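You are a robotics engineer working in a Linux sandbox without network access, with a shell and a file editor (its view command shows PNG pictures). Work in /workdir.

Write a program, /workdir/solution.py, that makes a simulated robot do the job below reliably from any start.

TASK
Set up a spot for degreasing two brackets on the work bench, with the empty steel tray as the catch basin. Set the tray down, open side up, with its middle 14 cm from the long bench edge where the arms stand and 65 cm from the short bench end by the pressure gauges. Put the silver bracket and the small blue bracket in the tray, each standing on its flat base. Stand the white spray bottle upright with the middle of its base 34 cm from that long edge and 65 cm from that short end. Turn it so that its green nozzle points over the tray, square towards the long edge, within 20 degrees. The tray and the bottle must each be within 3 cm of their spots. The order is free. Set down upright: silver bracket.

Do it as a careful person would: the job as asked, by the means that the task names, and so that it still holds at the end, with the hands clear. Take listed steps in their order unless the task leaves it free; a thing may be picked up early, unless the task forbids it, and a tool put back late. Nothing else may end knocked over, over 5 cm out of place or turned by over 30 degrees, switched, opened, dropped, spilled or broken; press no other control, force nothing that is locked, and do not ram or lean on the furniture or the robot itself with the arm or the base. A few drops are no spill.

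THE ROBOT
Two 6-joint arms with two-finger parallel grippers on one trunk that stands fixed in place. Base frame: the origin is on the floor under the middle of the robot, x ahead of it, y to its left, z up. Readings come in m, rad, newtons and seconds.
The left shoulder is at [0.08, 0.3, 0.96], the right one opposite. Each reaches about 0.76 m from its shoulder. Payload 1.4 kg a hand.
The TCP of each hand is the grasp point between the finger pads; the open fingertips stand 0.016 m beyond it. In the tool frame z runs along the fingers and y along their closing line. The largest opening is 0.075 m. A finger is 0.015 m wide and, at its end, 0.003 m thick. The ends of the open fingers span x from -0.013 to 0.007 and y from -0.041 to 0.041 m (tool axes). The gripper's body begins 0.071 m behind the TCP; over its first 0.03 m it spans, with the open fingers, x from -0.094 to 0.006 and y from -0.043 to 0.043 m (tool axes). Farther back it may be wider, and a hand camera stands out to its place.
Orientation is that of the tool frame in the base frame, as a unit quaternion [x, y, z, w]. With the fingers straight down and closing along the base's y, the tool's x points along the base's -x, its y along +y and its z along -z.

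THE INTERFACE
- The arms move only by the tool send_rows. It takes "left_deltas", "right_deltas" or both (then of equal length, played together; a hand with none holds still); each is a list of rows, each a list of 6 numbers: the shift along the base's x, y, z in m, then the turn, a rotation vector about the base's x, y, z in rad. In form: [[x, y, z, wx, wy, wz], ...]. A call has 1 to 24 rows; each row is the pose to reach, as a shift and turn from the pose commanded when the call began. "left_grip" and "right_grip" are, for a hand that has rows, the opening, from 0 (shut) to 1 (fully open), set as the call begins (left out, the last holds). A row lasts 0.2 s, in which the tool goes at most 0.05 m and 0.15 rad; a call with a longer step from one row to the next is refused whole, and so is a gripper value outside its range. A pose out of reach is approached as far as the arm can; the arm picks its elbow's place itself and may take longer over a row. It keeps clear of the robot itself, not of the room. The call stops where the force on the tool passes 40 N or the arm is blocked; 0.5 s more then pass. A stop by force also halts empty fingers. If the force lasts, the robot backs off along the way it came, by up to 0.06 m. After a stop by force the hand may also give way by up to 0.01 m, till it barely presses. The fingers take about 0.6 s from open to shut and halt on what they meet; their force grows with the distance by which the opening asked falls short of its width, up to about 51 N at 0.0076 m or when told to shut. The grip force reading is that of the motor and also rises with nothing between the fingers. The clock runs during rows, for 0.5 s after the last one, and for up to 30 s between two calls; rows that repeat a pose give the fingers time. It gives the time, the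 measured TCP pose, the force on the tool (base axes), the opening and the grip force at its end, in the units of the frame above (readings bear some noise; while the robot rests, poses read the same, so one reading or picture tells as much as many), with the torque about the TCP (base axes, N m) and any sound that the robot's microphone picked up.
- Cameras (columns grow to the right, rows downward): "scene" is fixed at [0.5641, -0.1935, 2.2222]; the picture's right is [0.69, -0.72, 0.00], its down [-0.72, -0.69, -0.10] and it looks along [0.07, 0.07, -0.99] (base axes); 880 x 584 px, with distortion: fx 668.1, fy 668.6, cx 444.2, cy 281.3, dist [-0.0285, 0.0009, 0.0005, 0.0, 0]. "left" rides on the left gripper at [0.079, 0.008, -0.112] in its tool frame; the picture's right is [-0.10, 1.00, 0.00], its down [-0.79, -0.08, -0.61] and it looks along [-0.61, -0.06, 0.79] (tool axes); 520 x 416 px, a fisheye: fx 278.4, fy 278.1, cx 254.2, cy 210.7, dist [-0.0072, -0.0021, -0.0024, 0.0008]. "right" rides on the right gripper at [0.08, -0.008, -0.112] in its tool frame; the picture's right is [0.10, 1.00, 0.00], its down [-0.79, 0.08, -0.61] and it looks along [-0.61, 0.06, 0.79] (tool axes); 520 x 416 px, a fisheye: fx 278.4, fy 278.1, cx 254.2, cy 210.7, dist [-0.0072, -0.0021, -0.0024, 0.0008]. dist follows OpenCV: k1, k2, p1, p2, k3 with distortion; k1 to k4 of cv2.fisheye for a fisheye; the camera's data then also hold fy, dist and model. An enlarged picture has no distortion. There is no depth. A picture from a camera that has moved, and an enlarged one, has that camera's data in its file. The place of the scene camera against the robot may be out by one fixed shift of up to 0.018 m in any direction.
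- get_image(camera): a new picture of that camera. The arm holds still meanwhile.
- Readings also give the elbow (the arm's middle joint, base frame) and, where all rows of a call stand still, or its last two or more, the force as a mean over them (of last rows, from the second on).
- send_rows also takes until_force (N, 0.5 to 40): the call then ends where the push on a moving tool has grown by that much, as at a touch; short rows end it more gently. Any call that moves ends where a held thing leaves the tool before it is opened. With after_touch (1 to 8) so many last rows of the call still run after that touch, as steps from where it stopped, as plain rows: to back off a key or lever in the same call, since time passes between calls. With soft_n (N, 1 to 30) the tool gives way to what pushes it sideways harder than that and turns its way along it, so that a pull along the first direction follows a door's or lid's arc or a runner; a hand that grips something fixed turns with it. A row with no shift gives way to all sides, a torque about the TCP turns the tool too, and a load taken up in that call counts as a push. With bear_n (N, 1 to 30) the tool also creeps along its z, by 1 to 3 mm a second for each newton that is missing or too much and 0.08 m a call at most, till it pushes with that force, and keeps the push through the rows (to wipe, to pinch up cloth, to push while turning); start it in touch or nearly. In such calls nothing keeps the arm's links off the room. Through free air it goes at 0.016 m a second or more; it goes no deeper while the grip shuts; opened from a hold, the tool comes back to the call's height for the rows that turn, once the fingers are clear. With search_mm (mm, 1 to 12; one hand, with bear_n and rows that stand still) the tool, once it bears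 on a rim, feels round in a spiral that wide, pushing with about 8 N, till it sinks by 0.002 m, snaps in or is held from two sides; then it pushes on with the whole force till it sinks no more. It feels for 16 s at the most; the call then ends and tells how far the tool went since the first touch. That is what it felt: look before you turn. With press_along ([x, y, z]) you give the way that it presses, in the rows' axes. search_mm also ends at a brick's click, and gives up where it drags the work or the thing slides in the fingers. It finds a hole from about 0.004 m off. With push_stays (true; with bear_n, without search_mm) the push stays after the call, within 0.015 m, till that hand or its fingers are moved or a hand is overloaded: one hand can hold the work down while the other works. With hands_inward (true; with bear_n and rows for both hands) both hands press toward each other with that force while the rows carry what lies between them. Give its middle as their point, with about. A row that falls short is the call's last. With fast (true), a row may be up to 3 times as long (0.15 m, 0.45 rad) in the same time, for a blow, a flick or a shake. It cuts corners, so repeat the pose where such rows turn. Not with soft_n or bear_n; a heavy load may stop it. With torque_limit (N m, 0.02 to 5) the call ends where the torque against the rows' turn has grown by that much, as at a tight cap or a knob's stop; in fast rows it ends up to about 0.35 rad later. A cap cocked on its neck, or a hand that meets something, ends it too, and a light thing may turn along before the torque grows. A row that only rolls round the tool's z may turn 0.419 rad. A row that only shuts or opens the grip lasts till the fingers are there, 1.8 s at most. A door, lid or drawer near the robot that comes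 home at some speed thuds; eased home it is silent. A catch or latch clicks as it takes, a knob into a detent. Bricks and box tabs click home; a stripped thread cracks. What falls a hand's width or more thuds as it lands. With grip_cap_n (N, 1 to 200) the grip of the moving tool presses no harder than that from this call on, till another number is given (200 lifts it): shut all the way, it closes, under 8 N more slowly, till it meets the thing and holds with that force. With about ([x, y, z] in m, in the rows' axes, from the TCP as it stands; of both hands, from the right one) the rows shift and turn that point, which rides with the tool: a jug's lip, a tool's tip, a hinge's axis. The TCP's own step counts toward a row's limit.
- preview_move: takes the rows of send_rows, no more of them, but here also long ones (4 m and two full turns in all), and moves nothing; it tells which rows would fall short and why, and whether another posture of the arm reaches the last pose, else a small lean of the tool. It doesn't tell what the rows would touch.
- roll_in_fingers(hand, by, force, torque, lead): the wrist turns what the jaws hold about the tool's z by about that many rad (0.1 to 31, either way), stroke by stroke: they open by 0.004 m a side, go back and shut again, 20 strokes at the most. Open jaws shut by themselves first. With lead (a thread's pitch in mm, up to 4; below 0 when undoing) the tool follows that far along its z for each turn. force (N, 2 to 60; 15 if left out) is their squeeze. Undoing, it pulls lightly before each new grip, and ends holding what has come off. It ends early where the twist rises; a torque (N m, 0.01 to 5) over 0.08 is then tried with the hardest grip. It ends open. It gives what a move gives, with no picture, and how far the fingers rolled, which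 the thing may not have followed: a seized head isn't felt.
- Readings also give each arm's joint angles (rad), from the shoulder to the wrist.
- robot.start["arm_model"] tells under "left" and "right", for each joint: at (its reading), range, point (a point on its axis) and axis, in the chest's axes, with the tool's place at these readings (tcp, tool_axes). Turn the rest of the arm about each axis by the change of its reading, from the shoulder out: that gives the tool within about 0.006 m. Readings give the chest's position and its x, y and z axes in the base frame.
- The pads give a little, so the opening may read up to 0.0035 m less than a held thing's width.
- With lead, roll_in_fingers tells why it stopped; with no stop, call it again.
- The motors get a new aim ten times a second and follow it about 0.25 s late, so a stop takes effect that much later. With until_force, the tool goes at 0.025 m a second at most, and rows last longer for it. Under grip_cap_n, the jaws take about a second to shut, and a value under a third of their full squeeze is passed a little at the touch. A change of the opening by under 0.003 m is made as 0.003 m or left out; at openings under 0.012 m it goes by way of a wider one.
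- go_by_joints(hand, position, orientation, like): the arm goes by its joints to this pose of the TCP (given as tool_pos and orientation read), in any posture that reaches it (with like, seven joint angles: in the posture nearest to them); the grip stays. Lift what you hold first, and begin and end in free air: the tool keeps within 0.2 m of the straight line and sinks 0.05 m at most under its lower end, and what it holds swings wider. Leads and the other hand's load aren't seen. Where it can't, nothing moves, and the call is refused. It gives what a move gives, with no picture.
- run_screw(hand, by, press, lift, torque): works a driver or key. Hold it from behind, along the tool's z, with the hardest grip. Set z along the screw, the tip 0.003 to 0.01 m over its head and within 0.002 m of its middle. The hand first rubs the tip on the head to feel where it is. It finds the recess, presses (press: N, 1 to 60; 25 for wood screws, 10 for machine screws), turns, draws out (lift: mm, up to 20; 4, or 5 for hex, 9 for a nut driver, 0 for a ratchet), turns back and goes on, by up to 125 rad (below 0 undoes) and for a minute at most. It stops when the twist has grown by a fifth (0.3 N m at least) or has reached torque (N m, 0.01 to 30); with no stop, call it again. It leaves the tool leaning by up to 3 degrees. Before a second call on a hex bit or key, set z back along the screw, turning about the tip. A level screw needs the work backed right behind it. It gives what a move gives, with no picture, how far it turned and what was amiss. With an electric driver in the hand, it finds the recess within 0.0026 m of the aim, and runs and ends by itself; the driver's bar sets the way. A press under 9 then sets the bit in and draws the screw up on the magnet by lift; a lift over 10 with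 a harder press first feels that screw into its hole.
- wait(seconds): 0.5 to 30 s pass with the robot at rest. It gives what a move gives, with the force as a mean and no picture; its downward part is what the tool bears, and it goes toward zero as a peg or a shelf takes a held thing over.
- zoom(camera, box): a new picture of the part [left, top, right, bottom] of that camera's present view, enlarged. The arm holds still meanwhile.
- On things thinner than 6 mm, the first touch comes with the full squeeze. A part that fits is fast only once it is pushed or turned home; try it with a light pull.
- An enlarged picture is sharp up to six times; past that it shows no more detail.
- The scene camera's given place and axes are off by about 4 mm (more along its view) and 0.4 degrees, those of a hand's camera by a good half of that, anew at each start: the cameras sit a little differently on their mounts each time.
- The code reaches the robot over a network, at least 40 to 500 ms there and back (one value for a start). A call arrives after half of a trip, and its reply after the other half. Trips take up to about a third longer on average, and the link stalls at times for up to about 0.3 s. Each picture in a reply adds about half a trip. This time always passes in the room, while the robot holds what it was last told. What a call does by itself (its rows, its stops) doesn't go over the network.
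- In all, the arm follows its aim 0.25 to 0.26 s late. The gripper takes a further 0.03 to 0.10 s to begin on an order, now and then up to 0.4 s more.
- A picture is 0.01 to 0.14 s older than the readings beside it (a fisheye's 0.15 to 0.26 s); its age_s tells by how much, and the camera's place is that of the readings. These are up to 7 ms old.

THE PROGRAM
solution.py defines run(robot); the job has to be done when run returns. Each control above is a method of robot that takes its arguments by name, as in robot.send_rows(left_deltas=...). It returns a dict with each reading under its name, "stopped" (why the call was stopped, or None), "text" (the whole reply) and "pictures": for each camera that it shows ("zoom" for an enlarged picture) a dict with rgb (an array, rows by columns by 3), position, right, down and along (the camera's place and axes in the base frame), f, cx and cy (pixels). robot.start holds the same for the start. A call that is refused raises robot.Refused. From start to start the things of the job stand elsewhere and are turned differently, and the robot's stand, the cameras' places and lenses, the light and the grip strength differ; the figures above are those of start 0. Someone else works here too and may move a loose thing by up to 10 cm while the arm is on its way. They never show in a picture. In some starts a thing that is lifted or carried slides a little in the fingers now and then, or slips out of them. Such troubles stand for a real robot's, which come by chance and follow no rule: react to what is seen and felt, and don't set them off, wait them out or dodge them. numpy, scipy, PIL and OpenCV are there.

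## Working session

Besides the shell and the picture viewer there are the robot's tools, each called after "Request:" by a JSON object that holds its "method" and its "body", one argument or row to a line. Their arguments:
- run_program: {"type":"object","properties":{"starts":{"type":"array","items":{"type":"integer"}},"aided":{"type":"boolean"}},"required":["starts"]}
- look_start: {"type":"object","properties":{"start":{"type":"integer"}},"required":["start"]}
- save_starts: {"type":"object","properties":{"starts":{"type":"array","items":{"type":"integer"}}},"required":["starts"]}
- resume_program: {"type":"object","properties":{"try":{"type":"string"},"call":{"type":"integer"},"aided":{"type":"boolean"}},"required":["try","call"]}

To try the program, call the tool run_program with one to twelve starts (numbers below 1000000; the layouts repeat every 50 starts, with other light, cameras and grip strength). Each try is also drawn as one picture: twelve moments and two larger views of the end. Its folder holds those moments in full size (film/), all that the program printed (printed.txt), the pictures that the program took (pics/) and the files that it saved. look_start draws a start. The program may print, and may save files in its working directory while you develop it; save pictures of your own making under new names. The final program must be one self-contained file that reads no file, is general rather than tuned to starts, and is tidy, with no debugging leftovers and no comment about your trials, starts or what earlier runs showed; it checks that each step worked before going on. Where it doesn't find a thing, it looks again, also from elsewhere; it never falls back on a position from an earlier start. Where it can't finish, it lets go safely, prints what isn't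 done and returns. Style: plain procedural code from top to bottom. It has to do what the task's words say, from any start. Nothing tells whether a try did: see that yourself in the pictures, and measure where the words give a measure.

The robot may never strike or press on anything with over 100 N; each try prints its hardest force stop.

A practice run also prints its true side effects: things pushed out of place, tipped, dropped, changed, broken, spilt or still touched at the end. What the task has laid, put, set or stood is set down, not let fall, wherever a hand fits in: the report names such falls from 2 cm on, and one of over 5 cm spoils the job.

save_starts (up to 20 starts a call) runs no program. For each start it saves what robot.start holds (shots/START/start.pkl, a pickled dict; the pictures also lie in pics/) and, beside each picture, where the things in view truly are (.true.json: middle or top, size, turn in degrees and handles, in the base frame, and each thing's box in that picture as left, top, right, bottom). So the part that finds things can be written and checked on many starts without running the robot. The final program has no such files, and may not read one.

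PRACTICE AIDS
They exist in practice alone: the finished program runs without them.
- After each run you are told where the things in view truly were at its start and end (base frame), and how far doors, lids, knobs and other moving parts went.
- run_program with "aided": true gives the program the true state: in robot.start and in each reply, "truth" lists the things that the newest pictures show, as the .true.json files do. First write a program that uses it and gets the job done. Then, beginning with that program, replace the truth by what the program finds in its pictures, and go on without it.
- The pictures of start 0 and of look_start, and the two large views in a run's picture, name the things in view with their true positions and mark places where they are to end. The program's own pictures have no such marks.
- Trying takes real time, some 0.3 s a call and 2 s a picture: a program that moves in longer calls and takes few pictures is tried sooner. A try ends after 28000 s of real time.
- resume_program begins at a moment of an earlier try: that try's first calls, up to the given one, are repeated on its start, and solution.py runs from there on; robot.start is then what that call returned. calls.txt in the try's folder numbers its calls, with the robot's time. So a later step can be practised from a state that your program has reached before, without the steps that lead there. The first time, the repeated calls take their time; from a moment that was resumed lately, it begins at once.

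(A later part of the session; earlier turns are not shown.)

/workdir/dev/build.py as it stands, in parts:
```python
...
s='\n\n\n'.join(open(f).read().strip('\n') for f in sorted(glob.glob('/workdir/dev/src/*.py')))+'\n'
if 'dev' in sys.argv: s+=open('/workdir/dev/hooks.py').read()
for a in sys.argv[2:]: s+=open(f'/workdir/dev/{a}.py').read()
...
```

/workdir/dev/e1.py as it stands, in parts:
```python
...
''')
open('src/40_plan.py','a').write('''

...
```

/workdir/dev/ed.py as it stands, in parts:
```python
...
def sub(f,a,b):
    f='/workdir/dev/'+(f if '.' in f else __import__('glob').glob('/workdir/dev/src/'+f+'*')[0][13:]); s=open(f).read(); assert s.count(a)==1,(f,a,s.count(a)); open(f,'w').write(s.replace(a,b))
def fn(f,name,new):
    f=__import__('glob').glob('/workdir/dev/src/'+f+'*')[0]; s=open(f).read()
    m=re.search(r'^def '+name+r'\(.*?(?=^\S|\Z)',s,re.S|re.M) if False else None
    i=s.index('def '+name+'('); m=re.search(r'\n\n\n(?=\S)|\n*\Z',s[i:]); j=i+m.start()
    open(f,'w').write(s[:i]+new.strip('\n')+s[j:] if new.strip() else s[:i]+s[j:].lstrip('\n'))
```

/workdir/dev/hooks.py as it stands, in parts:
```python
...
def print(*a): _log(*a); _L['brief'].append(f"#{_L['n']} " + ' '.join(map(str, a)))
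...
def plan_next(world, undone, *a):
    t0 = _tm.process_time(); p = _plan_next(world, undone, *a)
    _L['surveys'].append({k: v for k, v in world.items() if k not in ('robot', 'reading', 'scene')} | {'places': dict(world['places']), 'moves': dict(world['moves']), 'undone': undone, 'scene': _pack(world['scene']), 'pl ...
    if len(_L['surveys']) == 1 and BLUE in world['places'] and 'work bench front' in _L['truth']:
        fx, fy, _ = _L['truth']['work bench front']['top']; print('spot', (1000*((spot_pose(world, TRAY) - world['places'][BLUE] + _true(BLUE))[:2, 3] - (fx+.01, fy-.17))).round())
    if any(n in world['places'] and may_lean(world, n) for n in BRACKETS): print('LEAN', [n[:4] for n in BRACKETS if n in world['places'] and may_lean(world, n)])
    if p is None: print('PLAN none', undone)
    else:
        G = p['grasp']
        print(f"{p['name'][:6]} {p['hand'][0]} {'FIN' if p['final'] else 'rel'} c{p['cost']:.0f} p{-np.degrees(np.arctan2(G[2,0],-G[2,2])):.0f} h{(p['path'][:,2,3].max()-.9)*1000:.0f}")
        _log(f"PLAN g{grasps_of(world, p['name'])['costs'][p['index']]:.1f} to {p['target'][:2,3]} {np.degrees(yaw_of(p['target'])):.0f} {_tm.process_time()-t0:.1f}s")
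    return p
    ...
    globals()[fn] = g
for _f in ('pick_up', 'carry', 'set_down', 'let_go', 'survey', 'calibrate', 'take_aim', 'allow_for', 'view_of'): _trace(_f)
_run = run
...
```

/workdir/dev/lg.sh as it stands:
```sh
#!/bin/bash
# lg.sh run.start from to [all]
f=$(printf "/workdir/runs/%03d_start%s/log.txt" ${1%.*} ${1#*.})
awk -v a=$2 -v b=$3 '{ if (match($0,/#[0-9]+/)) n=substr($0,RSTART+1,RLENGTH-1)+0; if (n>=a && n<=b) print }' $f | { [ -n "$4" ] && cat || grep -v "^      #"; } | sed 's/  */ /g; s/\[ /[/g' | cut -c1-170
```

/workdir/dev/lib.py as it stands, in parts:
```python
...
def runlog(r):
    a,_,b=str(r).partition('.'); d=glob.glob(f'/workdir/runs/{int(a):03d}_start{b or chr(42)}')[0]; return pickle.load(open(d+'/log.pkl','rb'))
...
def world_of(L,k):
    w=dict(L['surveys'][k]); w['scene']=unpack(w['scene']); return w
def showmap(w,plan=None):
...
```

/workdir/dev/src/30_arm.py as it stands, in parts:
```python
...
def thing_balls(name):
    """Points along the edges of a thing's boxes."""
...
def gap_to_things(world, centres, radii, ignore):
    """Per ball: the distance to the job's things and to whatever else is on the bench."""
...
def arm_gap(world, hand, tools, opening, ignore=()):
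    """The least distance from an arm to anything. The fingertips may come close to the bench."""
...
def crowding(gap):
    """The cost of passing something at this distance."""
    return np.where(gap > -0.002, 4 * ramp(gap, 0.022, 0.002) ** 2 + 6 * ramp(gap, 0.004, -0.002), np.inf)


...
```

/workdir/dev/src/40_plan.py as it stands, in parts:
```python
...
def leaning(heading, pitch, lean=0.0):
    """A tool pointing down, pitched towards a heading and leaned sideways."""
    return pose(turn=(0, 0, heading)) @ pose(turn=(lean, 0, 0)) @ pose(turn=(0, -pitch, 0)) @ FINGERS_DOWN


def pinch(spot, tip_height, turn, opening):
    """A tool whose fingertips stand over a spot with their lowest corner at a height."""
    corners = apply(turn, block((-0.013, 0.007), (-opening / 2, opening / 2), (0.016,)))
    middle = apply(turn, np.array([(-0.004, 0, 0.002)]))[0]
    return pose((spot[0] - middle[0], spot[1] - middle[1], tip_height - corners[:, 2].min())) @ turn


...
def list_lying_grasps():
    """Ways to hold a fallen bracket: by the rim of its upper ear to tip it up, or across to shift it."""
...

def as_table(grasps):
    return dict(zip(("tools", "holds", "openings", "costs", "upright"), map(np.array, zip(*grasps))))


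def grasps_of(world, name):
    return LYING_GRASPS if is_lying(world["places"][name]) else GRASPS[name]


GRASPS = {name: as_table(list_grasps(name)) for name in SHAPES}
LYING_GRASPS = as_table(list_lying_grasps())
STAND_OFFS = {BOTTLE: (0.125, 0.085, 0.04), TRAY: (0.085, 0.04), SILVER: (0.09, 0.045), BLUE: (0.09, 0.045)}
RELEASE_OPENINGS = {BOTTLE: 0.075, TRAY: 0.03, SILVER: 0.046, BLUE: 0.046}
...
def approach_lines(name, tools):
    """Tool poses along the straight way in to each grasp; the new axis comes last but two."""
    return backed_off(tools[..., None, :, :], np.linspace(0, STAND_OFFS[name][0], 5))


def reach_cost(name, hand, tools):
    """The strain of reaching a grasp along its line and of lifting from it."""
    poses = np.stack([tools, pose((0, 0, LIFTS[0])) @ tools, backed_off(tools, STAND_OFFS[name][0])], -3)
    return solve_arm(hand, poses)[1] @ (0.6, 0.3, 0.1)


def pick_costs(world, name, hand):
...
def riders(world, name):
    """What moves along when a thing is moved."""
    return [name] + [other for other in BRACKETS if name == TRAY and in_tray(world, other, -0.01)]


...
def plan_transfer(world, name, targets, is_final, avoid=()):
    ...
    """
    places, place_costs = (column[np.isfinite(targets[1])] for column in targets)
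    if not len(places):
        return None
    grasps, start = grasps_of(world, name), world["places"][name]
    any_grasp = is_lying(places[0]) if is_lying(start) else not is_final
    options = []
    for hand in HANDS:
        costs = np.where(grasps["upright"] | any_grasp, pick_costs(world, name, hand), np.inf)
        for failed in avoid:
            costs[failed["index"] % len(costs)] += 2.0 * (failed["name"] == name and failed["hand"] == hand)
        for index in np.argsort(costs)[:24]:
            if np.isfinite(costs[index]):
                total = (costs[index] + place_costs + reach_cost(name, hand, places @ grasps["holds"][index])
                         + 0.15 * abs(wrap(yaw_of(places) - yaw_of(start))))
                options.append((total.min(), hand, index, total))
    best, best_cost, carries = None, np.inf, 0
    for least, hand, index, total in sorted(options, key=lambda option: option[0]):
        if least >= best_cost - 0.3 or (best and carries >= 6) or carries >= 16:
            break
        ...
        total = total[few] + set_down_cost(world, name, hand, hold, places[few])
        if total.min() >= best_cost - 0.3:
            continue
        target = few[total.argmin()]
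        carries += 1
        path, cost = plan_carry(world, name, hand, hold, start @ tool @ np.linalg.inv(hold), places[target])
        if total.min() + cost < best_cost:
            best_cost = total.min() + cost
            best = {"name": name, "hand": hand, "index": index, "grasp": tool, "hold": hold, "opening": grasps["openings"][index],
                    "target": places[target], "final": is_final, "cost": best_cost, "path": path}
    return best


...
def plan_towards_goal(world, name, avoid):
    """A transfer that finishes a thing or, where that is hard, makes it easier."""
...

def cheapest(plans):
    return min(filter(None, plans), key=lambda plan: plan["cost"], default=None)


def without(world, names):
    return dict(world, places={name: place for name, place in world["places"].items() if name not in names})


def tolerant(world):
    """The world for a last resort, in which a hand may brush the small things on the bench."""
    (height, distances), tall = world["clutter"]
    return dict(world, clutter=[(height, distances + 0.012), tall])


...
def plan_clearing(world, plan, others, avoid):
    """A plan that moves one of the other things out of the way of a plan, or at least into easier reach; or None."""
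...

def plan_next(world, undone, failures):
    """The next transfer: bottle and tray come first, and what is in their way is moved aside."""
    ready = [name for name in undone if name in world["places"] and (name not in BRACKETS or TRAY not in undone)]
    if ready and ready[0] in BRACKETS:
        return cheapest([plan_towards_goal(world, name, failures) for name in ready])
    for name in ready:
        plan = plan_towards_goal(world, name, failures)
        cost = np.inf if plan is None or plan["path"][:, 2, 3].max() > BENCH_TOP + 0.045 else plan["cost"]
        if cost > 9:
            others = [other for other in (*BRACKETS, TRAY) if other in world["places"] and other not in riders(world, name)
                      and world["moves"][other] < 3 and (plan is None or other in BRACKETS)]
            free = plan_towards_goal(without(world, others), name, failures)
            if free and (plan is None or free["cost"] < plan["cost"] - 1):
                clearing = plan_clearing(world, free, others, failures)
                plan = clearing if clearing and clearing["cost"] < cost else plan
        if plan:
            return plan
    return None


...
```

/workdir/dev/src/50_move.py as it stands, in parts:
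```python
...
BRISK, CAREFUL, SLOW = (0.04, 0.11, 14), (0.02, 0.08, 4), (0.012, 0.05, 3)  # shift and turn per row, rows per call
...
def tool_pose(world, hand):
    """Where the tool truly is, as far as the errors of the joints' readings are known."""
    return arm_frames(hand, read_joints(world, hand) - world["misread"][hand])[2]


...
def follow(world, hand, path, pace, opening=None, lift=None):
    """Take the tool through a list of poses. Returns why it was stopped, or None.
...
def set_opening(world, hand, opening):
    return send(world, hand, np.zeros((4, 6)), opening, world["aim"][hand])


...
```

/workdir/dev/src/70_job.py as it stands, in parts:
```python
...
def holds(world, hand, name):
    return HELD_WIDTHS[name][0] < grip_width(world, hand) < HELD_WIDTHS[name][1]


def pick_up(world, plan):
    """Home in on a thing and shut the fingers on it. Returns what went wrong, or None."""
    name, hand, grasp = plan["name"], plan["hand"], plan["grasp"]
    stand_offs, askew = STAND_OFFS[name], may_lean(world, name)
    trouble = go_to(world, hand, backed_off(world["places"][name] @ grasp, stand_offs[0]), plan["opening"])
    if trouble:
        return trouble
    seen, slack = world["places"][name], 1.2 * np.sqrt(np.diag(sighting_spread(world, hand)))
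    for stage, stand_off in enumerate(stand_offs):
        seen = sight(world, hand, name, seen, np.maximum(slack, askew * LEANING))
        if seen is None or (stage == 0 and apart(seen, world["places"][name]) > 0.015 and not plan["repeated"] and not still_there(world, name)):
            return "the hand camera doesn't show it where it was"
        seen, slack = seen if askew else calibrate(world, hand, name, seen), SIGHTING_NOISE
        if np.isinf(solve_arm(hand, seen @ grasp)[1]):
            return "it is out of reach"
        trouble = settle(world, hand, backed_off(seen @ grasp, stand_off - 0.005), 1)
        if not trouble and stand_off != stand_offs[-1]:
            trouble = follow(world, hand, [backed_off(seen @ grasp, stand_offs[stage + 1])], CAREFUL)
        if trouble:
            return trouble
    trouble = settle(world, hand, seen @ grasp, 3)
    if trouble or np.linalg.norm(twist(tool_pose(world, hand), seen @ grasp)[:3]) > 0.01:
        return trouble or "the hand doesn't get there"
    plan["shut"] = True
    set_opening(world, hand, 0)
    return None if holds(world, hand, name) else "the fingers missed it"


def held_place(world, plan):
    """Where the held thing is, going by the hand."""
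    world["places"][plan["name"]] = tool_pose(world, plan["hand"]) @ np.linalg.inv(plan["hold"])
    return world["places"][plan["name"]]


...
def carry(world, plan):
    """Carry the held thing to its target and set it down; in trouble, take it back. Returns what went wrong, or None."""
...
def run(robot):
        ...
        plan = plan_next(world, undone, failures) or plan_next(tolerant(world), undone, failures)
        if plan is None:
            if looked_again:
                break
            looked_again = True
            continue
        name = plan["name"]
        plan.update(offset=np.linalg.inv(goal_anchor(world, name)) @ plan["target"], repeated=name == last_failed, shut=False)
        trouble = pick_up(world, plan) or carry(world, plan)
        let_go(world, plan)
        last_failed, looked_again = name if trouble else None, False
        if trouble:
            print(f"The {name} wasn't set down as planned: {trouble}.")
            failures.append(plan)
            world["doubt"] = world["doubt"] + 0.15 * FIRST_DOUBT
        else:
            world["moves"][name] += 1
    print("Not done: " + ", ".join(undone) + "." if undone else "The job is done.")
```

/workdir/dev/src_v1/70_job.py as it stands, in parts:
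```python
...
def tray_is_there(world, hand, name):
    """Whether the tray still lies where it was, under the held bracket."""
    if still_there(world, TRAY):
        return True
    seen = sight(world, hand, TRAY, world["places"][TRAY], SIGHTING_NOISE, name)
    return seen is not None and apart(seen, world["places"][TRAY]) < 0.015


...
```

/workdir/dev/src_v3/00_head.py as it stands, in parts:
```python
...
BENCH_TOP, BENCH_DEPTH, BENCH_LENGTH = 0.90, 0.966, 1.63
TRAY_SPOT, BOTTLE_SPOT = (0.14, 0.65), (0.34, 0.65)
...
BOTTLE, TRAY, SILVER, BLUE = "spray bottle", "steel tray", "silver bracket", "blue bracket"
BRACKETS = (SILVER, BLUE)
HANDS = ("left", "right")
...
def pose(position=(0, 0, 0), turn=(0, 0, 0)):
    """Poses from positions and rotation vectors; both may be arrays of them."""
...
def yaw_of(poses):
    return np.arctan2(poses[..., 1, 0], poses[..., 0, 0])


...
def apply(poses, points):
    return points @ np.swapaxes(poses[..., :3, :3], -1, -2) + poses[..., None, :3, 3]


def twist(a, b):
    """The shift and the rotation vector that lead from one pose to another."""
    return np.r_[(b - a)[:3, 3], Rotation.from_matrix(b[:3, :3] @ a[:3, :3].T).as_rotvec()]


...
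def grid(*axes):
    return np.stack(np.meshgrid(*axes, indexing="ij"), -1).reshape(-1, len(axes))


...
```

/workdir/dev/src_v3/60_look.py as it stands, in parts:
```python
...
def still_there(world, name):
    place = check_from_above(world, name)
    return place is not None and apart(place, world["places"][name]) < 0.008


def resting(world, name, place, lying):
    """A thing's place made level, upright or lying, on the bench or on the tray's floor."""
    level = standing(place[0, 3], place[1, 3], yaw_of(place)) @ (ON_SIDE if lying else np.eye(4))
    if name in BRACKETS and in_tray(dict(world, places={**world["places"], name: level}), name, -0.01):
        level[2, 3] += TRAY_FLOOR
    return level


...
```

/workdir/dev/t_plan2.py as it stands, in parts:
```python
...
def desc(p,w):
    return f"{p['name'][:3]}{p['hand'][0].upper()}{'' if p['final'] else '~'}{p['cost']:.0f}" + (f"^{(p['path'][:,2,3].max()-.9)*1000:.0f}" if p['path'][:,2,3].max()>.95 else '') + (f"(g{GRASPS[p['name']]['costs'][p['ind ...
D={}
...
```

```bash
cd /workdir/dev; ./lg.sh 24.58 80 104 | cut -c1-140; cat > t_f2.py <<'E'
from lib import *
L=runlog('24.58'); w=world_of(L,3); print(list(w['places'])); T=w['places'][TRAY]; print(T[:2,3],np.degrees(yaw_of(T)))
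G=GRASPS[TRAY]; t=T@G['tools']
for h in HANDS:
    rc=reach_cost(TRAY,h,t); pc=pick_costs(w,TRAY,h); print(h,'reach',np.isfinite(rc).sum(),'free',np.isfinite(pc).sum(),np.sort(pc)[:5],np.sort(pick_costs(tolerant(w),TRAY,h))[:5])
    ok=np.flatnonzero(np.isfinite(rc))
    for k in ok[:30]: print('   ',G['tools'][k][:3,3],G['openings'][k],round(np.degrees(np.arctan2(G['tools'][k][2,0],-G['tools'][k][2,2]))),rc[k].round(1),arm_gap(w,h,approach_lines(TRAY,t[k]),G['openings'][k]))
cv2.imwrite('a.jpg',showmap(w))
E
python t_f2.py
```

```text
 fit21 #80 zoom silver q0.73 at [0.48 0.364 0.9 ] d[0 0 0] tilt[0. -0.] err [-1 -1 0] 0deg 0.8s
steel l FIN c7 p54 h16
PLAN g2.4 to [0.47 -0.094] 75 1.8s
 pick_up #80
 TRUE #81 steel parts tray [0.78, 0.343, 0.911] yaw-90.0 tilt0 foot0.9 moved [41. -16. 0.] 0.0
 TRUE #82 steel parts tray [0.802, 0.335, 0.911] yaw-89.0 tilt0 foot0.9 moved [22. -8. 0.] 1.0
 fit22 #82 hand steel q0.52 at [0.757 0.344 0.906] d[21 -14 6] tilt[0.4 1.7] err [-45 9 6] -6deg 0.5s
 fit23 #83 zoom steel q0.23 at [0.764 0.337 0.9 ] d[28 -22 0] tilt[0. 0.] err [-38 2 0] -22deg 0.5s
 let_go #83
 placed err [-332 -429 0] -16deg
The steel tray wasn't set down as planned: the hand camera doesn't show it where it was.
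 survey #85
 fit24 #87 zoom spray q0.77 at [0.668 -0.096 0.9 ] d[0 0 0] tilt[-0. 0.] err [-3 3 0] -0deg 0.5s
 fit25 #88 zoom steel q0.22 at [0.761 0.352 0.9 ] d[25 -6 0] tilt[0. -0.] err [-41 17 0] -26deg 0.5s
 fit26 #89 zoom steel q0.35 at [0.839 0.266 0.9 ] d[8 -27 0] tilt[-0. -0.] err [37 -69 0] -70deg 0.6s
 fit27 #90 zoom steel q0.46 at [0.8 0.331 0.9 ] d[-5 -3 0] tilt[-0. 0.] err [-2 -4 0] -0deg 0.5s
 fit28 #91 zoom steel q0.37 at [0.838 0.266 0.9 ] d[6 0 0] tilt[0. 0.] err [36 -69 0] -70deg 0.5s
 fit29 #92 zoom steel q0.32 at [0.844 0.232 0.9 ] d[5 -2 0] tilt[0. -0.] err [42 -103 0] -36deg 0.5s
 fit30 #93 zoom blue b q0.88 at [0.388 0.205 0.9 ] d[0 0 0] tilt[-0. -0.] err [0 1 0] -0deg 0.6s
 fit31 #94 zoom silver q0.73 at [0.48 0.364 0.9 ] d[0 0 0] tilt[0. -0.] err [-1 -1 0] 0deg 0.6s
 view_of #94
LOOKOUT left
 fit32 #100 zoom steel q0.41 at [0.767 0.339 0.9 ] d[31 -19 0] tilt[0. 0.] err [-35 4 0] 1deg 0.3s
 fit33 #101 zoom steel q0.61 at [0.796 0.339 0.9 ] d[0 1 0] tilt[-0. 0.] err [-6 4 0] 1deg 0.4s
 fit34 #102 zoom steel q0.60 at [0.796 0.339 0.9 ] d[-20 -5 0] tilt[-0. 0.] err [-6 4 0] 1deg 0.3s
PLAN none ['steel tray', 'silver bracket', 'blue bracket']
PLAN none ['steel tray', 'silver bracket', 'blue bracket']
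 survey #104
['spray bottle', 'blue bracket', 'silver bracket', 'steel tray']
[0.796 0.339] 91.97390521729699
left reach 0 free 0 [inf inf inf inf inf] [inf inf inf inf inf]
right reach 0 free 0 [inf inf inf inf inf] [inf inf inf inf inf]
```

View /workdir/dev/a.jpg

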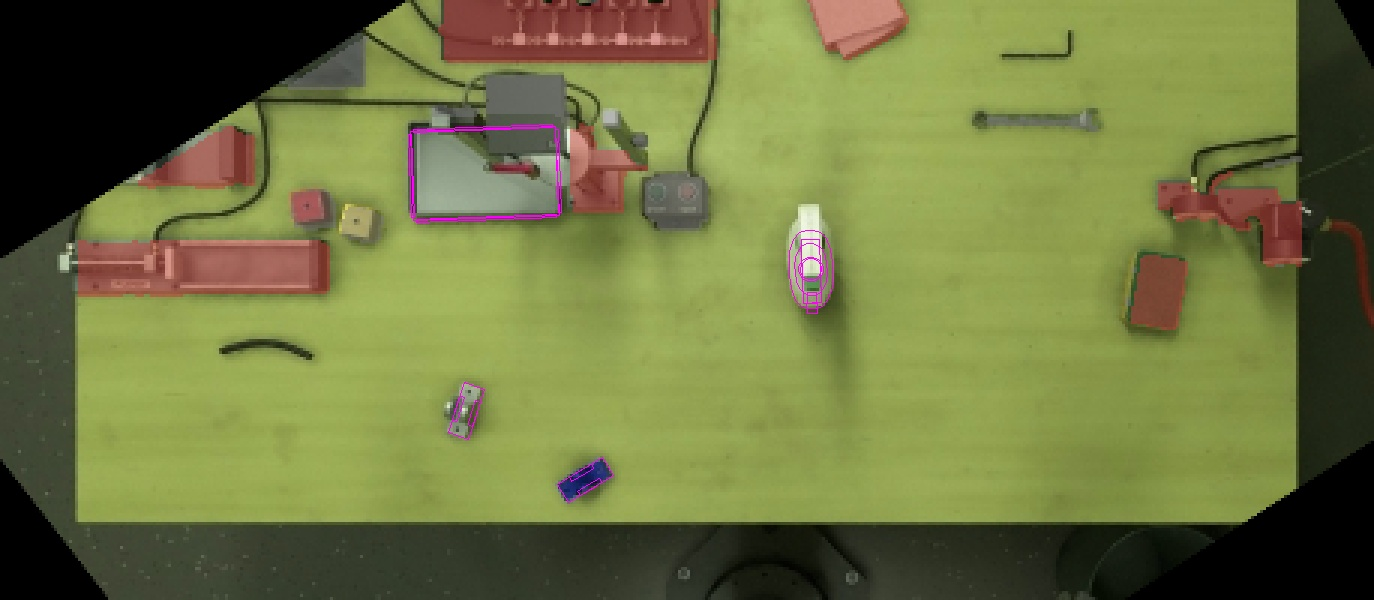

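```bash
cd /workdir/dev; python - <<'E'
from ed import *
sub('40','''def as_table(grasps):''','''def list_hooks():
    """Places for the fingertips just over the inside of one of the tray's long walls."""
    hooks = []
    for side, along, skew in grid((-1, 1), np.linspace(-0.07, 0.07, 5), np.radians((-30, -15, 0, 15, 30))):
        for pitch, inset in zip(np.radians((44, 50, 54, 57)), (0.014, 0.014, 0.011, 0.007)):
            tool = pinch((along, side * (0.0585 - inset)), 0.027, leaning(skew - side * np.pi / 2, pitch), 0.016)
            hooks.append((tool, tool, 0.016, 10 * abs(along) + 2 * abs(skew) + 4 * (pitch - 0.7), False))
    return hooks


def as_table(grasps):''')
sub('40','''LYING_GRASPS = as_table(list_lying_grasps())
''','''LYING_GRASPS, HOOKS = as_table(list_lying_grasps()), as_table(list_hooks())
''')
fn('40','pick_costs','''
def pick_costs(world, name, hand, grasps, failures):
    """How hard it is to get to each of some grasps; those that have failed before cost more."""
    tools = world["places"][name] @ grasps["tools"]
    costs = grasps["costs"] + reach_cost(name, hand, tools)
    for opening in np.unique(grasps["openings"]):
        some = np.isfinite(costs) & (grasps["openings"] == opening)
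        if some.any():
            costs[some] += crowding(arm_gap(world, hand, approach_lines(name, tools[some]), opening).min(-1))
    for failed in failures:
        if (failed["name"], failed["hand"]) == (name, hand):
            costs += 2.0 * (grasps["tools"] == failed["grasp"]).all((1, 2))
    return costs
''')
sub('40','''        costs = np.where(grasps["upright"] | any_grasp, pick_costs(world, name, hand), np.inf)
        for failed in avoid:
            costs[failed["index"] % len(costs)] += 2.0 * (failed["name"] == name and failed["hand"] == hand)
''','''        costs = np.where(grasps["upright"] | any_grasp, pick_costs(world, name, hand, grasps, avoid), np.inf)
''')
sub('40','''            best = {"name": name, "hand": hand, "index": index, "grasp": tool, "hold": hold, "opening": grasps["openings"][index],
                    "target": places[target], "final": is_final, "cost": best_cost, "path": path}
''','''            best = {"name": name, "hand": hand, "grasp": tool, "hold": hold, "opening": grasps["openings"][index],
                    "target": places[target], "final": is_final, "dragged": False, "cost": best_cost, "path": path}
''')
sub('40','''def cheapest(plans):''','''def plan_dragging(world, name, avoid):
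    """A plan that draws the tray nearer with the fingers hooked behind its wall, or None."""
    start, moving, plans = world["places"][name], riders(world, name), []
    for hand in HANDS:
        costs = pick_costs(world, name, hand, HOOKS, avoid)
        for index, veer in grid(np.argsort(costs)[:12], (-1, 0, 1)):
            tool, opening = HOOKS["tools"][index], HOOKS["openings"][index]
            heading = yaw_of(start @ tool) + 0.3 * veer
            path = pose(np.linspace(0, 0.07, 5)[:, None] * (np.cos(heading), np.sin(heading), 0)) @ start
            gaps = np.minimum(gap_to_things(world, apply(path, thing_balls(name)), 0.0, moving).min(-1),
                              arm_gap(world, hand, path @ tool, opening, moving))
            cost = costs[index] + 0.5 * abs(veer) + 300 * np.maximum(0.01 - gaps[1:], 0).mean()
            if np.isfinite(cost) and (np.linalg.inv(world["bench"]) @ path[-1])[0, 3] > TRAY_SPOT[0]:
                plans.append({"name": name, "hand": hand, "grasp": tool, "hold": tool, "opening": opening,
                              "target": path[-1], "final": False, "dragged": True, "cost": cost, "path": path})
    return cheapest(plans)


def cheapest(plans):''')
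fn('40','plan_next','''
def plan_or_clear(world, name, planner, avoid):
    """A planner's plan for a thing or, where other things make that hard, one that moves them aside; or None."""
    plan = planner(world, name, avoid)
    cost = np.inf if plan is None or plan["path"][:, 2, 3].max() > BENCH_TOP + 0.045 else plan["cost"]
    if cost <= 9:
        return plan
    others = [other for other in (*BRACKETS, TRAY) if other in world["places"] and other not in riders(world, name)
              and world["moves"][other] < 3 and (plan is None or other in BRACKETS)]
    free = planner(without(world, others), name, avoid)
    if free is None or (plan and free["cost"] > plan["cost"] - 1):
        return plan
    clearing = plan_clearing(world, free, others, avoid)
    return clearing if clearing and clearing["cost"] < cost else plan


def plan_next(world, undone, avoid):
    """The next move, or None. Bottle and tray come first."""
    ready = [name for name in undone if name in world["places"] and (name not in BRACKETS or TRAY not in undone)]
    if ready and ready[0] in BRACKETS:
        return cheapest([plan_towards_goal(world, name, avoid) for name in ready])
    for name in ready:
        plan = plan_or_clear(world, name, plan_towards_goal, avoid)
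        if plan is None and name == TRAY:
            plan = plan_or_clear(world, name, plan_dragging, avoid)
        if plan:
            return plan
    return None
''')
import re
s=open('src/40_plan.py').read(); s=re.sub(r'\bavoid\b','failures',s).replace('failures=()','failures'); open('src/40_plan.py','w').write(s)
sub('70','''def pick_up(world, plan):
    """Home in on a thing and shut the fingers on it. Returns what went wrong, or None."""''','''def home_in(world, plan):
    """Guide the open fingers to their grasp with the hand camera. Returns what went wrong, or None."""''')
sub('70','''    if trouble or np.linalg.norm(twist(tool_pose(world, hand), seen @ grasp)[:3]) > 0.01:
        return trouble or "the hand doesn't get there"
    plan["shut"] = True
    set_opening(world, hand, 0)
    return None if holds(world, hand, name) else "the fingers missed it"
''','''    if not trouble and np.linalg.norm(twist(tool_pose(world, hand), seen @ grasp)[:3]) > 0.01:
        return "the hand doesn't get there"
    return trouble


def drag(world, plan):
    """Press the fingers down behind the tray's wall and draw it along. Returns what went wrong, or None."""
    hand, shifts = plan["hand"], (plan["path"] - plan["path"][0])[:, :3, 3]
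    stopped = follow(world, hand, pose(shifts - (0, 0, 0.015)) @ tool_pose(world, hand), SLOW, lift=-3.0)
    follow(world, hand, [pose((0, 0, 0.015)) @ tool_pose(world, hand)], SLOW, lift=0.0)
    if still_there(world, TRAY):
        return stopped or "it didn't come along"
    held_place(world, plan)
    return stopped


def grip(world, plan):
    """Shut the fingers on the thing. Returns what went wrong, or None."""
    plan["shut"] = True
    set_opening(world, plan["hand"], 0)
    return None if holds(world, plan["hand"], plan["name"]) else "the fingers missed it"
''')
sub('70','''        trouble = pick_up(world, plan) or carry(world, plan)
''','''        trouble = home_in(world, plan) or (drag(world, plan) if plan["dragged"] else grip(world, plan) or carry(world, plan))
''')
sub('70','''    if still_there(world, TRAY):
        return stopped or "it didn't come along"
    held_place(world, plan)
''','''    if still_there(world, TRAY):
        return stopped or "it didn't come along"
    world["places"][TRAY] = resting(world, TRAY, held_place(world, plan), False)
''')
sub('hooks.py',"('pick_up', 'carry',","('home_in', 'drag', 'carry',")
sub('hooks.py',"PLAN g{grasps_of(world, p['name'])['costs'][p['index']]:.1f} to","PLAN to")
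sub('hooks.py',"{'FIN' if p['final'] else 'rel'}","{'FIN' if p['final'] else 'DRAG' if p['dragged'] else 'rel'}")
for f in ('t_plan2.py','t_fuzz.py'):
    s=open(f).read(); i=s.index(''' + (f"(g{GRASPS'''); j=s.index('\n',i); open(f,'w').write(s[:i]+" + ('DRAG' if p['dragged'] else '')"+s[j:])
E
cat > t_f2.py <<'E'
from lib import *
L=runlog('24.58'); w=world_of(L,3); t0=time.time()
p=plan_next(w,[TRAY,SILVER,BLUE],[]); print({k:v for k,v in p.items() if k!='path'},time.time()-t0)
w['places'][TRAY]=p['target']; p=plan_next(w,[TRAY,SILVER,BLUE],[]); print(p['name'],p['cost'],p['dragged'])
E
python t_f2.py; python build.py dev; sed -n 100,106p /workdir/runs/024_start58/calls.txt | cut -c1-100
```

```text
{'name': 'steel tray', 'hand': 'left', 'grasp': array([[-0.   ,  1.   ,  0.   , -0.   ],
       [ 0.545,  0.   , -0.839,  0.055],
       [-0.839,  0.   , -0.545,  0.042],
       [ 0.   ,  0.   ,  0.   ,  1.   ]]), 'hold': array([[-0.   ,  1.   ,  0.   , -0.   ],
       [ 0.545,  0.   , -0.839,  0.055],
       [-0.839,  0.   , -0.545,  0.042],
       [ 0.   ,  0.   ,  0.   ,  1.   ]]), 'opening': np.float64(0.016), 'target': array([[-0.034, -0.999,  0.   ,  0.726],
       [ 0.999, -0.034,  0.   ,  0.337],
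       [ 0.   ,  0.   ,  1.   ,  0.9  ],
       [ 0.   ,  0.   ,  0.   ,  1.   ]]), 'final': False, 'dragged': True, 'cost': np.float64(3.979548835432419)} 0.7563605308532715
steel tray 5.523792217734277 False
1765 lines
100 164.7 s zoom
101 165.6 s zoom
102 166.4 s zoom
103 170.1 s send_rows
104 173.2 s send_rows
105 174.1 s get_image
106 175.2 s zoom
```

```bash
cd /workdir/dev; wc -l src/*.py; cat src/00_head.py src/10_shapes.py
```

```text
   77 src/00_head.py
  141 src/10_shapes.py
  326 src/20_vision.py
  142 src/30_arm.py
  430 src/40_plan.py
  121 src/50_move.py
  204 src/60_look.py
  225 src/70_job.py
 1666 total
"""Set up a degreasing spot: tray and spray bottle on their spots, both brackets in the tray.

The program repeats one cycle until the pictures show the job done: survey the bench from
above, choose the next thing, plan a grasp and a low carry, home in on the thing with the
hand camera, carry it and set it down by touch. Poses are 4x4 matrices in the base frame.
"""
import cv2
import numpy as np
from scipy.ndimage import map_coordinates
from scipy.spatial import ConvexHull, cKDTree
from scipy.spatial.transform import Rotation, Slerp

# The bench, and the spots as (distance from the long edge, distance from the gauge end).
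BENCH_TOP, BENCH_DEPTH, BENCH_LENGTH = 0.90, 0.966, 1.63
TRAY_SPOT, BOTTLE_SPOT = (0.14, 0.65), (0.34, 0.65)
TRAY_FLOOR = 0.004

BOTTLE, TRAY, SILVER, BLUE = "spray bottle", "steel tray", "silver bracket", "blue bracket"
BRACKETS = (SILVER, BLUE)
HANDS = ("left", "right")


# ---------------------------------------------------------------- poses

def pose(position=(0, 0, 0), turn=(0, 0, 0)):
    """Poses from positions and rotation vectors; both may be arrays of them."""
    position, turn = np.broadcast_arrays(np.asarray(position, float), np.asarray(turn, float))
    out = np.zeros(position.shape[:-1] + (4, 4))
    out[..., :3, :3] = Rotation.from_rotvec(turn.reshape(-1, 3).copy()).as_matrix().reshape(out[..., :3, :3].shape)
    out[..., :3, 3] = position
    out[..., 3, 3] = 1
    return out


def vector(x, y, z):
    return np.stack(np.broadcast_arrays(x, y, z), -1).astype(float)


def standing(x, y, yaw, height=0.0):
    """Poses of a thing standing upright on the bench, or at a height above it."""
    return pose(vector(x, y, BENCH_TOP + height), vector(0, 0, yaw))


def yaw_of(poses):
    return np.arctan2(poses[..., 1, 0], poses[..., 0, 0])


def wrap(angle, period=2 * np.pi):
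    return (angle + period / 2) % period - period / 2


def apply(poses, points):
    return points @ np.swapaxes(poses[..., :3, :3], -1, -2) + poses[..., None, :3, 3]


def twist(a, b):
    """The shift and the rotation vector that lead from one pose to another."""
    return np.r_[(b - a)[:3, 3], Rotation.from_matrix(b[:3, :3] @ a[:3, :3].T).as_rotvec()]


def apart(a, b):
    """Level distance between the places of two poses."""
    return np.linalg.norm(a[..., :2, 3] - b[..., :2, 3], axis=-1)


def is_lying(place):
    return place[2, 2] < 0.6


def grid(*axes):
    return np.stack(np.meshgrid(*axes, indexing="ij"), -1).reshape(-1, len(axes))


def ramp(value, zero_at, one_at):
    return np.clip((value - zero_at) / (one_at - zero_at), 0, 1)


# ---------------------------------------------------------------- the shapes of the things

def block(x, y, z):
    return grid(x, y, z).astype(float)


def oval(half_x, half_y, z, squareness=2.0, count=20):
    angle = (np.arange(count) + 0.5) * 2 * np.pi / count
    c, s = np.cos(angle), np.sin(angle)
    radius = (abs(c) ** squareness + abs(s) ** squareness) ** (-1 / squareness)
    return vector(half_x * radius * c, half_y * radius * s, z)


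def slab(outline, y_from, y_to):
    """An outline in the x-z plane, drawn out along y."""
    return np.array([(x, y, z) for x, z in outline for y in (y_from, y_to)])


def make_shape(parts, spacing):
    """Convex parts as face planes, and points along their edges with the two faces that meet there."""
    planes, points, tangents, faces = [], [], [], []
    for corners in parts:
        hull = ConvexHull(corners)
        planes.append(np.unique(hull.equations.round(5), axis=0))
        for face, others in enumerate(hull.neighbors):
            for opposite, other in enumerate(others):
                normals = hull.equations[[face, other], :3]
                if other < face or normals[0] @ normals[1] > 0.9999:
                    continue
                a, b = corners[np.delete(hull.simplices[face], opposite)]
                length = np.linalg.norm(b - a)
                count = int(length / spacing + 0.6)
                for share in (np.arange(count) + 0.5) / max(count, 1):
                    points.append(a + share * (b - a))
                    tangents.append((b - a) / length)
                    faces.append(normals)
    return {"parts": parts, "planes": planes, "points": np.array(points),
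            "tangents": np.array(tangents), "faces": np.array(faces)}


def only_edges(shape, keep):
    return dict(shape, **{key: shape[key][keep] for key in ("points", "tangents", "faces")})


def bracket_shape(colour):
    """A plate along x with two ears. Probes are (points, colour map, weight)."""
    arc = np.radians(np.arange(10, 171, 20))
    ear = [(-0.0168, 0.008), (0.0168, 0.008)] + list(zip(0.014 * np.cos(arc), 0.024 + 0.014 * np.sin(arc)))
    shape = make_shape([block((-0.035, 0.035), (-0.014, 0.014), (0, 0.008)),
                        slab(ear, -0.014, -0.008), slab(ear, 0.008, 0.014)], 0.004)
    pads = block((-0.031, -0.021, 0.021, 0.031), (-0.009, 0.009), (0.008,))
    ears = block((-0.006, 0.006), (-0.011, 0.0, 0.011), (0.02,))
    shape["probes"] = [(pads, colour, 0.7), (ears, colour, 0.3),
                       (oval(0.044, 0.024, 0.006, 5), colour, -0.8)]
    shape["holes"] = [vector((-0.026, 0.026), 0, 0.008)[:, None] + oval(radius, radius, 0, 2, 8) for radius in (0.001, 0.0055)]
    shape["boxes"] = [((-0.035, -0.014, 0), (0.035, 0.014, 0.008)), ((-0.016, -0.014, 0), (0.016, 0.014, 0.038))]
    shape.update(radius=0.038, height=0.038, period=np.pi, step=0.004)
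    return shape


def lying_shape(colour):
    """A bracket that has fallen on its side: its y points up."""
    side = np.vstack([block((-0.031, -0.021, 0.021, 0.031), (0.014,), (0.004,)), block((-0.01, 0.01), (0.014,), (0.012, 0.026))])
    around = np.vstack([block((-0.044, 0.044), (0.007,), (0.004,)), block((-0.028, 0.028), (0.007,), (-0.012, 0.024))])
    holes = [(oval(radius, radius, 0, 2, 8)[:, (0, 2, 1)] + (0, 0.014, 0.024))[None] for radius in (0.001, 0.008)]
    return dict(bracket_shape(colour), probes=[(side, colour, 1.0), (around, colour, -0.8)], holes=holes, period=2 * np.pi)


def tray_shape():
    """A floor, long along x, and four walls."""
    high = (0, 0.022)
    walls = [block((-0.093, 0.093), (side * 0.0585, side * 0.0625), high) for side in (-1, 1)]
    walls += [block((side * 0.096, side * 0.1), (-0.055, 0.055), high) for side in (-1, 1)]
    shape = make_shape(walls + [block((-0.097, 0.097), (-0.059, 0.059), (0, TRAY_FLOOR))], 0.008)
    floor = block(np.linspace(-0.07, 0.07, 4), (-0.035, 0, 0.035), (0.012,))
    shape["probes"] = [(floor, "pale", 0.4), (oval(0.091, 0.054, 0.018, 8, 28), "thing", 0.6),
                       (oval(0.111, 0.074, 0.012, 8, 28), "thing", -0.8)]
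    shape["boxes"] = [((-0.1, y, 0), (0.1, y + 0.005, 0.022)) for y in (-0.0625, 0.0575)]
    shape["boxes"] += [((x, -0.0625, 0), (x + 0.005, 0.0625, 0.022)) for x in (-0.1, 0.095)]
    shape.update(radius=0.118, height=0.022, period=np.pi, step=0.008)
    return shape


def bottle_shape(spacing):
    """Body, neck, collar, head, nozzle and trigger; the nozzle points along x."""
    rings = [oval(*size) for size in ((0.049, 0.026, 0, 2.6), (0.0525, 0.029, 0.006, 2.6), (0.0525, 0.029, 0.1, 2.6),
                                      (0.045, 0.026, 0.12, 2.4), (0.035, 0.0215, 0.138, 2.2), (0.022, 0.019, 0.168),
                                      (0.0142, 0.0142, 0.181), (0.0142, 0.0142, 0.209))]
    body = [np.vstack(rings[:5]), np.vstack(rings[4:7]), np.vstack(rings[6:])]
    collar = np.vstack([oval(0.0163, 0.0163, z) for z in (0.208, 0.228)])
    head = slab([(0.045, 0.27), (-0.027, 0.267), (-0.034, 0.259), (-0.04, 0.238), (0.012, 0.24), (0.045, 0.252)],
                -0.012, 0.012)
    nozzle = block((0.045, 0.059), (-0.007, 0.007), (0.254, 0.268))
    trigger = slab([(0.031, 0.247), (0.04, 0.247), (0.046, 0.218), (0.044, 0.204), (0.038, 0.204)], -0.006, 0.006)
    shape = make_shape(body + [collar, head, nozzle, trigger], spacing)
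    seam = (abs(shape["tangents"][:, 2]) < 1e-6) & (abs(shape["points"][:, 2] - 0.155) < 0.04)
    shape = only_edges(shape, ~seam)
    top = block(np.linspace(-0.028, 0.038, 5), (-0.007, 0.007), (0.262,))
    inside = np.vstack([oval(0.043, 0.02, z, 2.6, 8) for z in (0.01, 0.105)] + [oval(0.016, 0.011, 0.15, 2, 4)])
    around = np.vstack([oval(0.066, 0.042, z, 2.6, 12) for z in (0.01, 0.1)] + [oval(0.072, 0.028, 0.26, 4, 12)])
    green = np.array([(0.052, 0, 0.261), (0.052, 0, 0.266), (0, 0, 0.218)])
    shape["probes"] = [(top, "pale", 0.3), (inside, "thing", 0.4), (green, "green", 0.4), (around, "thing", -0.5)]
    shape["boxes"] = [((-0.0525, -0.029, 0), (0.0525, 0.029, 0.125)), ((-0.042, -0.024, 0.125), (0.042, 0.024, 0.15)),
                      ((-0.028, -0.02, 0.15), (0.028, 0.02, 0.172)), ((-0.016, -0.016, 0.172), (0.016, 0.016, 0.23)),
                      ((-0.041, -0.013, 0.226), (0.059, 0.013, 0.27)), ((0.031, -0.006, 0.2), (0.047, 0.006, 0.23))]
    shape.update(radius=0.06, height=0.27, period=2 * np.pi, step=spacing)
    return shape


def bottle_front_shape():
    """The bottle as a hand camera sees it: from the front and from below, against the ceiling."""
    shape = bottle_shape(0.005)
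    green = np.vstack([block((0.012,), (-0.009, 0, 0.009), (0.215,)), block((0.043,), (-0.003, 0.003), (0.21, 0.228)),
                       block((0.055,), (-0.003, 0.003), (0.257,))])
    plain = np.vstack([block((0.012,), (-0.008, 0, 0.008), (0.197,)), block((0.012,), (-0.023, 0.023), (0.215,)),
                       block((0.055,), (-0.014, 0, 0.014), (0.28,)), block((0.055,), (-0.014, 0.014), (0.257,))])
    shape["probes"] = [(green, "green", 1.0), (plain, "green", -1.0)]
    return only_edges(shape, shape["points"][:, 2] > 0.07)


SHAPES = {BOTTLE: bottle_shape(0.008), TRAY: tray_shape(), SILVER: bracket_shape("pale"), BLUE: bracket_shape("blue")}
BENCH_SHAPE = make_shape([block((0, BENCH_DEPTH), (0, BENCH_LENGTH), (-0.001, 0))], 0.015)
LONG_EDGES = only_edges(BENCH_SHAPE, abs(BENCH_SHAPE["tangents"][:, 1]) > 0.9)
BENCH_END = make_shape([block((0, BENCH_DEPTH), (0, 0.7), (-0.04, 0))], 0.012)
BENCH_END = only_edges(BENCH_END, BENCH_END["points"][:, 1] < 0.69)
HAND_SHAPES = {**SHAPES, BOTTLE: bottle_front_shape()}
LYING_SHAPES = {SILVER: lying_shape("pale"), BLUE: lying_shape("blue")}
ON_SIDE = pose((0, 0, 0.014), (np.pi / 2, 0, 0))
HALF_UP = pose((0, 0, 0.008), (0.6, 0, 0))  # from this tilt a bracket settles on its base


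def gripper_outline(opening):
    """The fingers and the gripper's body in the tool frame, as convex parts."""
    sections = [(0.016, -0.013, 0.003), (-0.035, -0.04, 0.021), (-0.071, -0.094, 0.037)]
    parts = [block((-0.094, 0.006), (-0.045, 0.045), (-0.1, -0.071))]
    for side in (-1, 1):
        rings = [block((back, 0.007), (side * opening / 2, side * (opening / 2 + thick)), (z,)) for z, back, thick in sections]
        parts += [np.vstack(rings[:2]), np.vstack(rings[1:])]
    return parts
```

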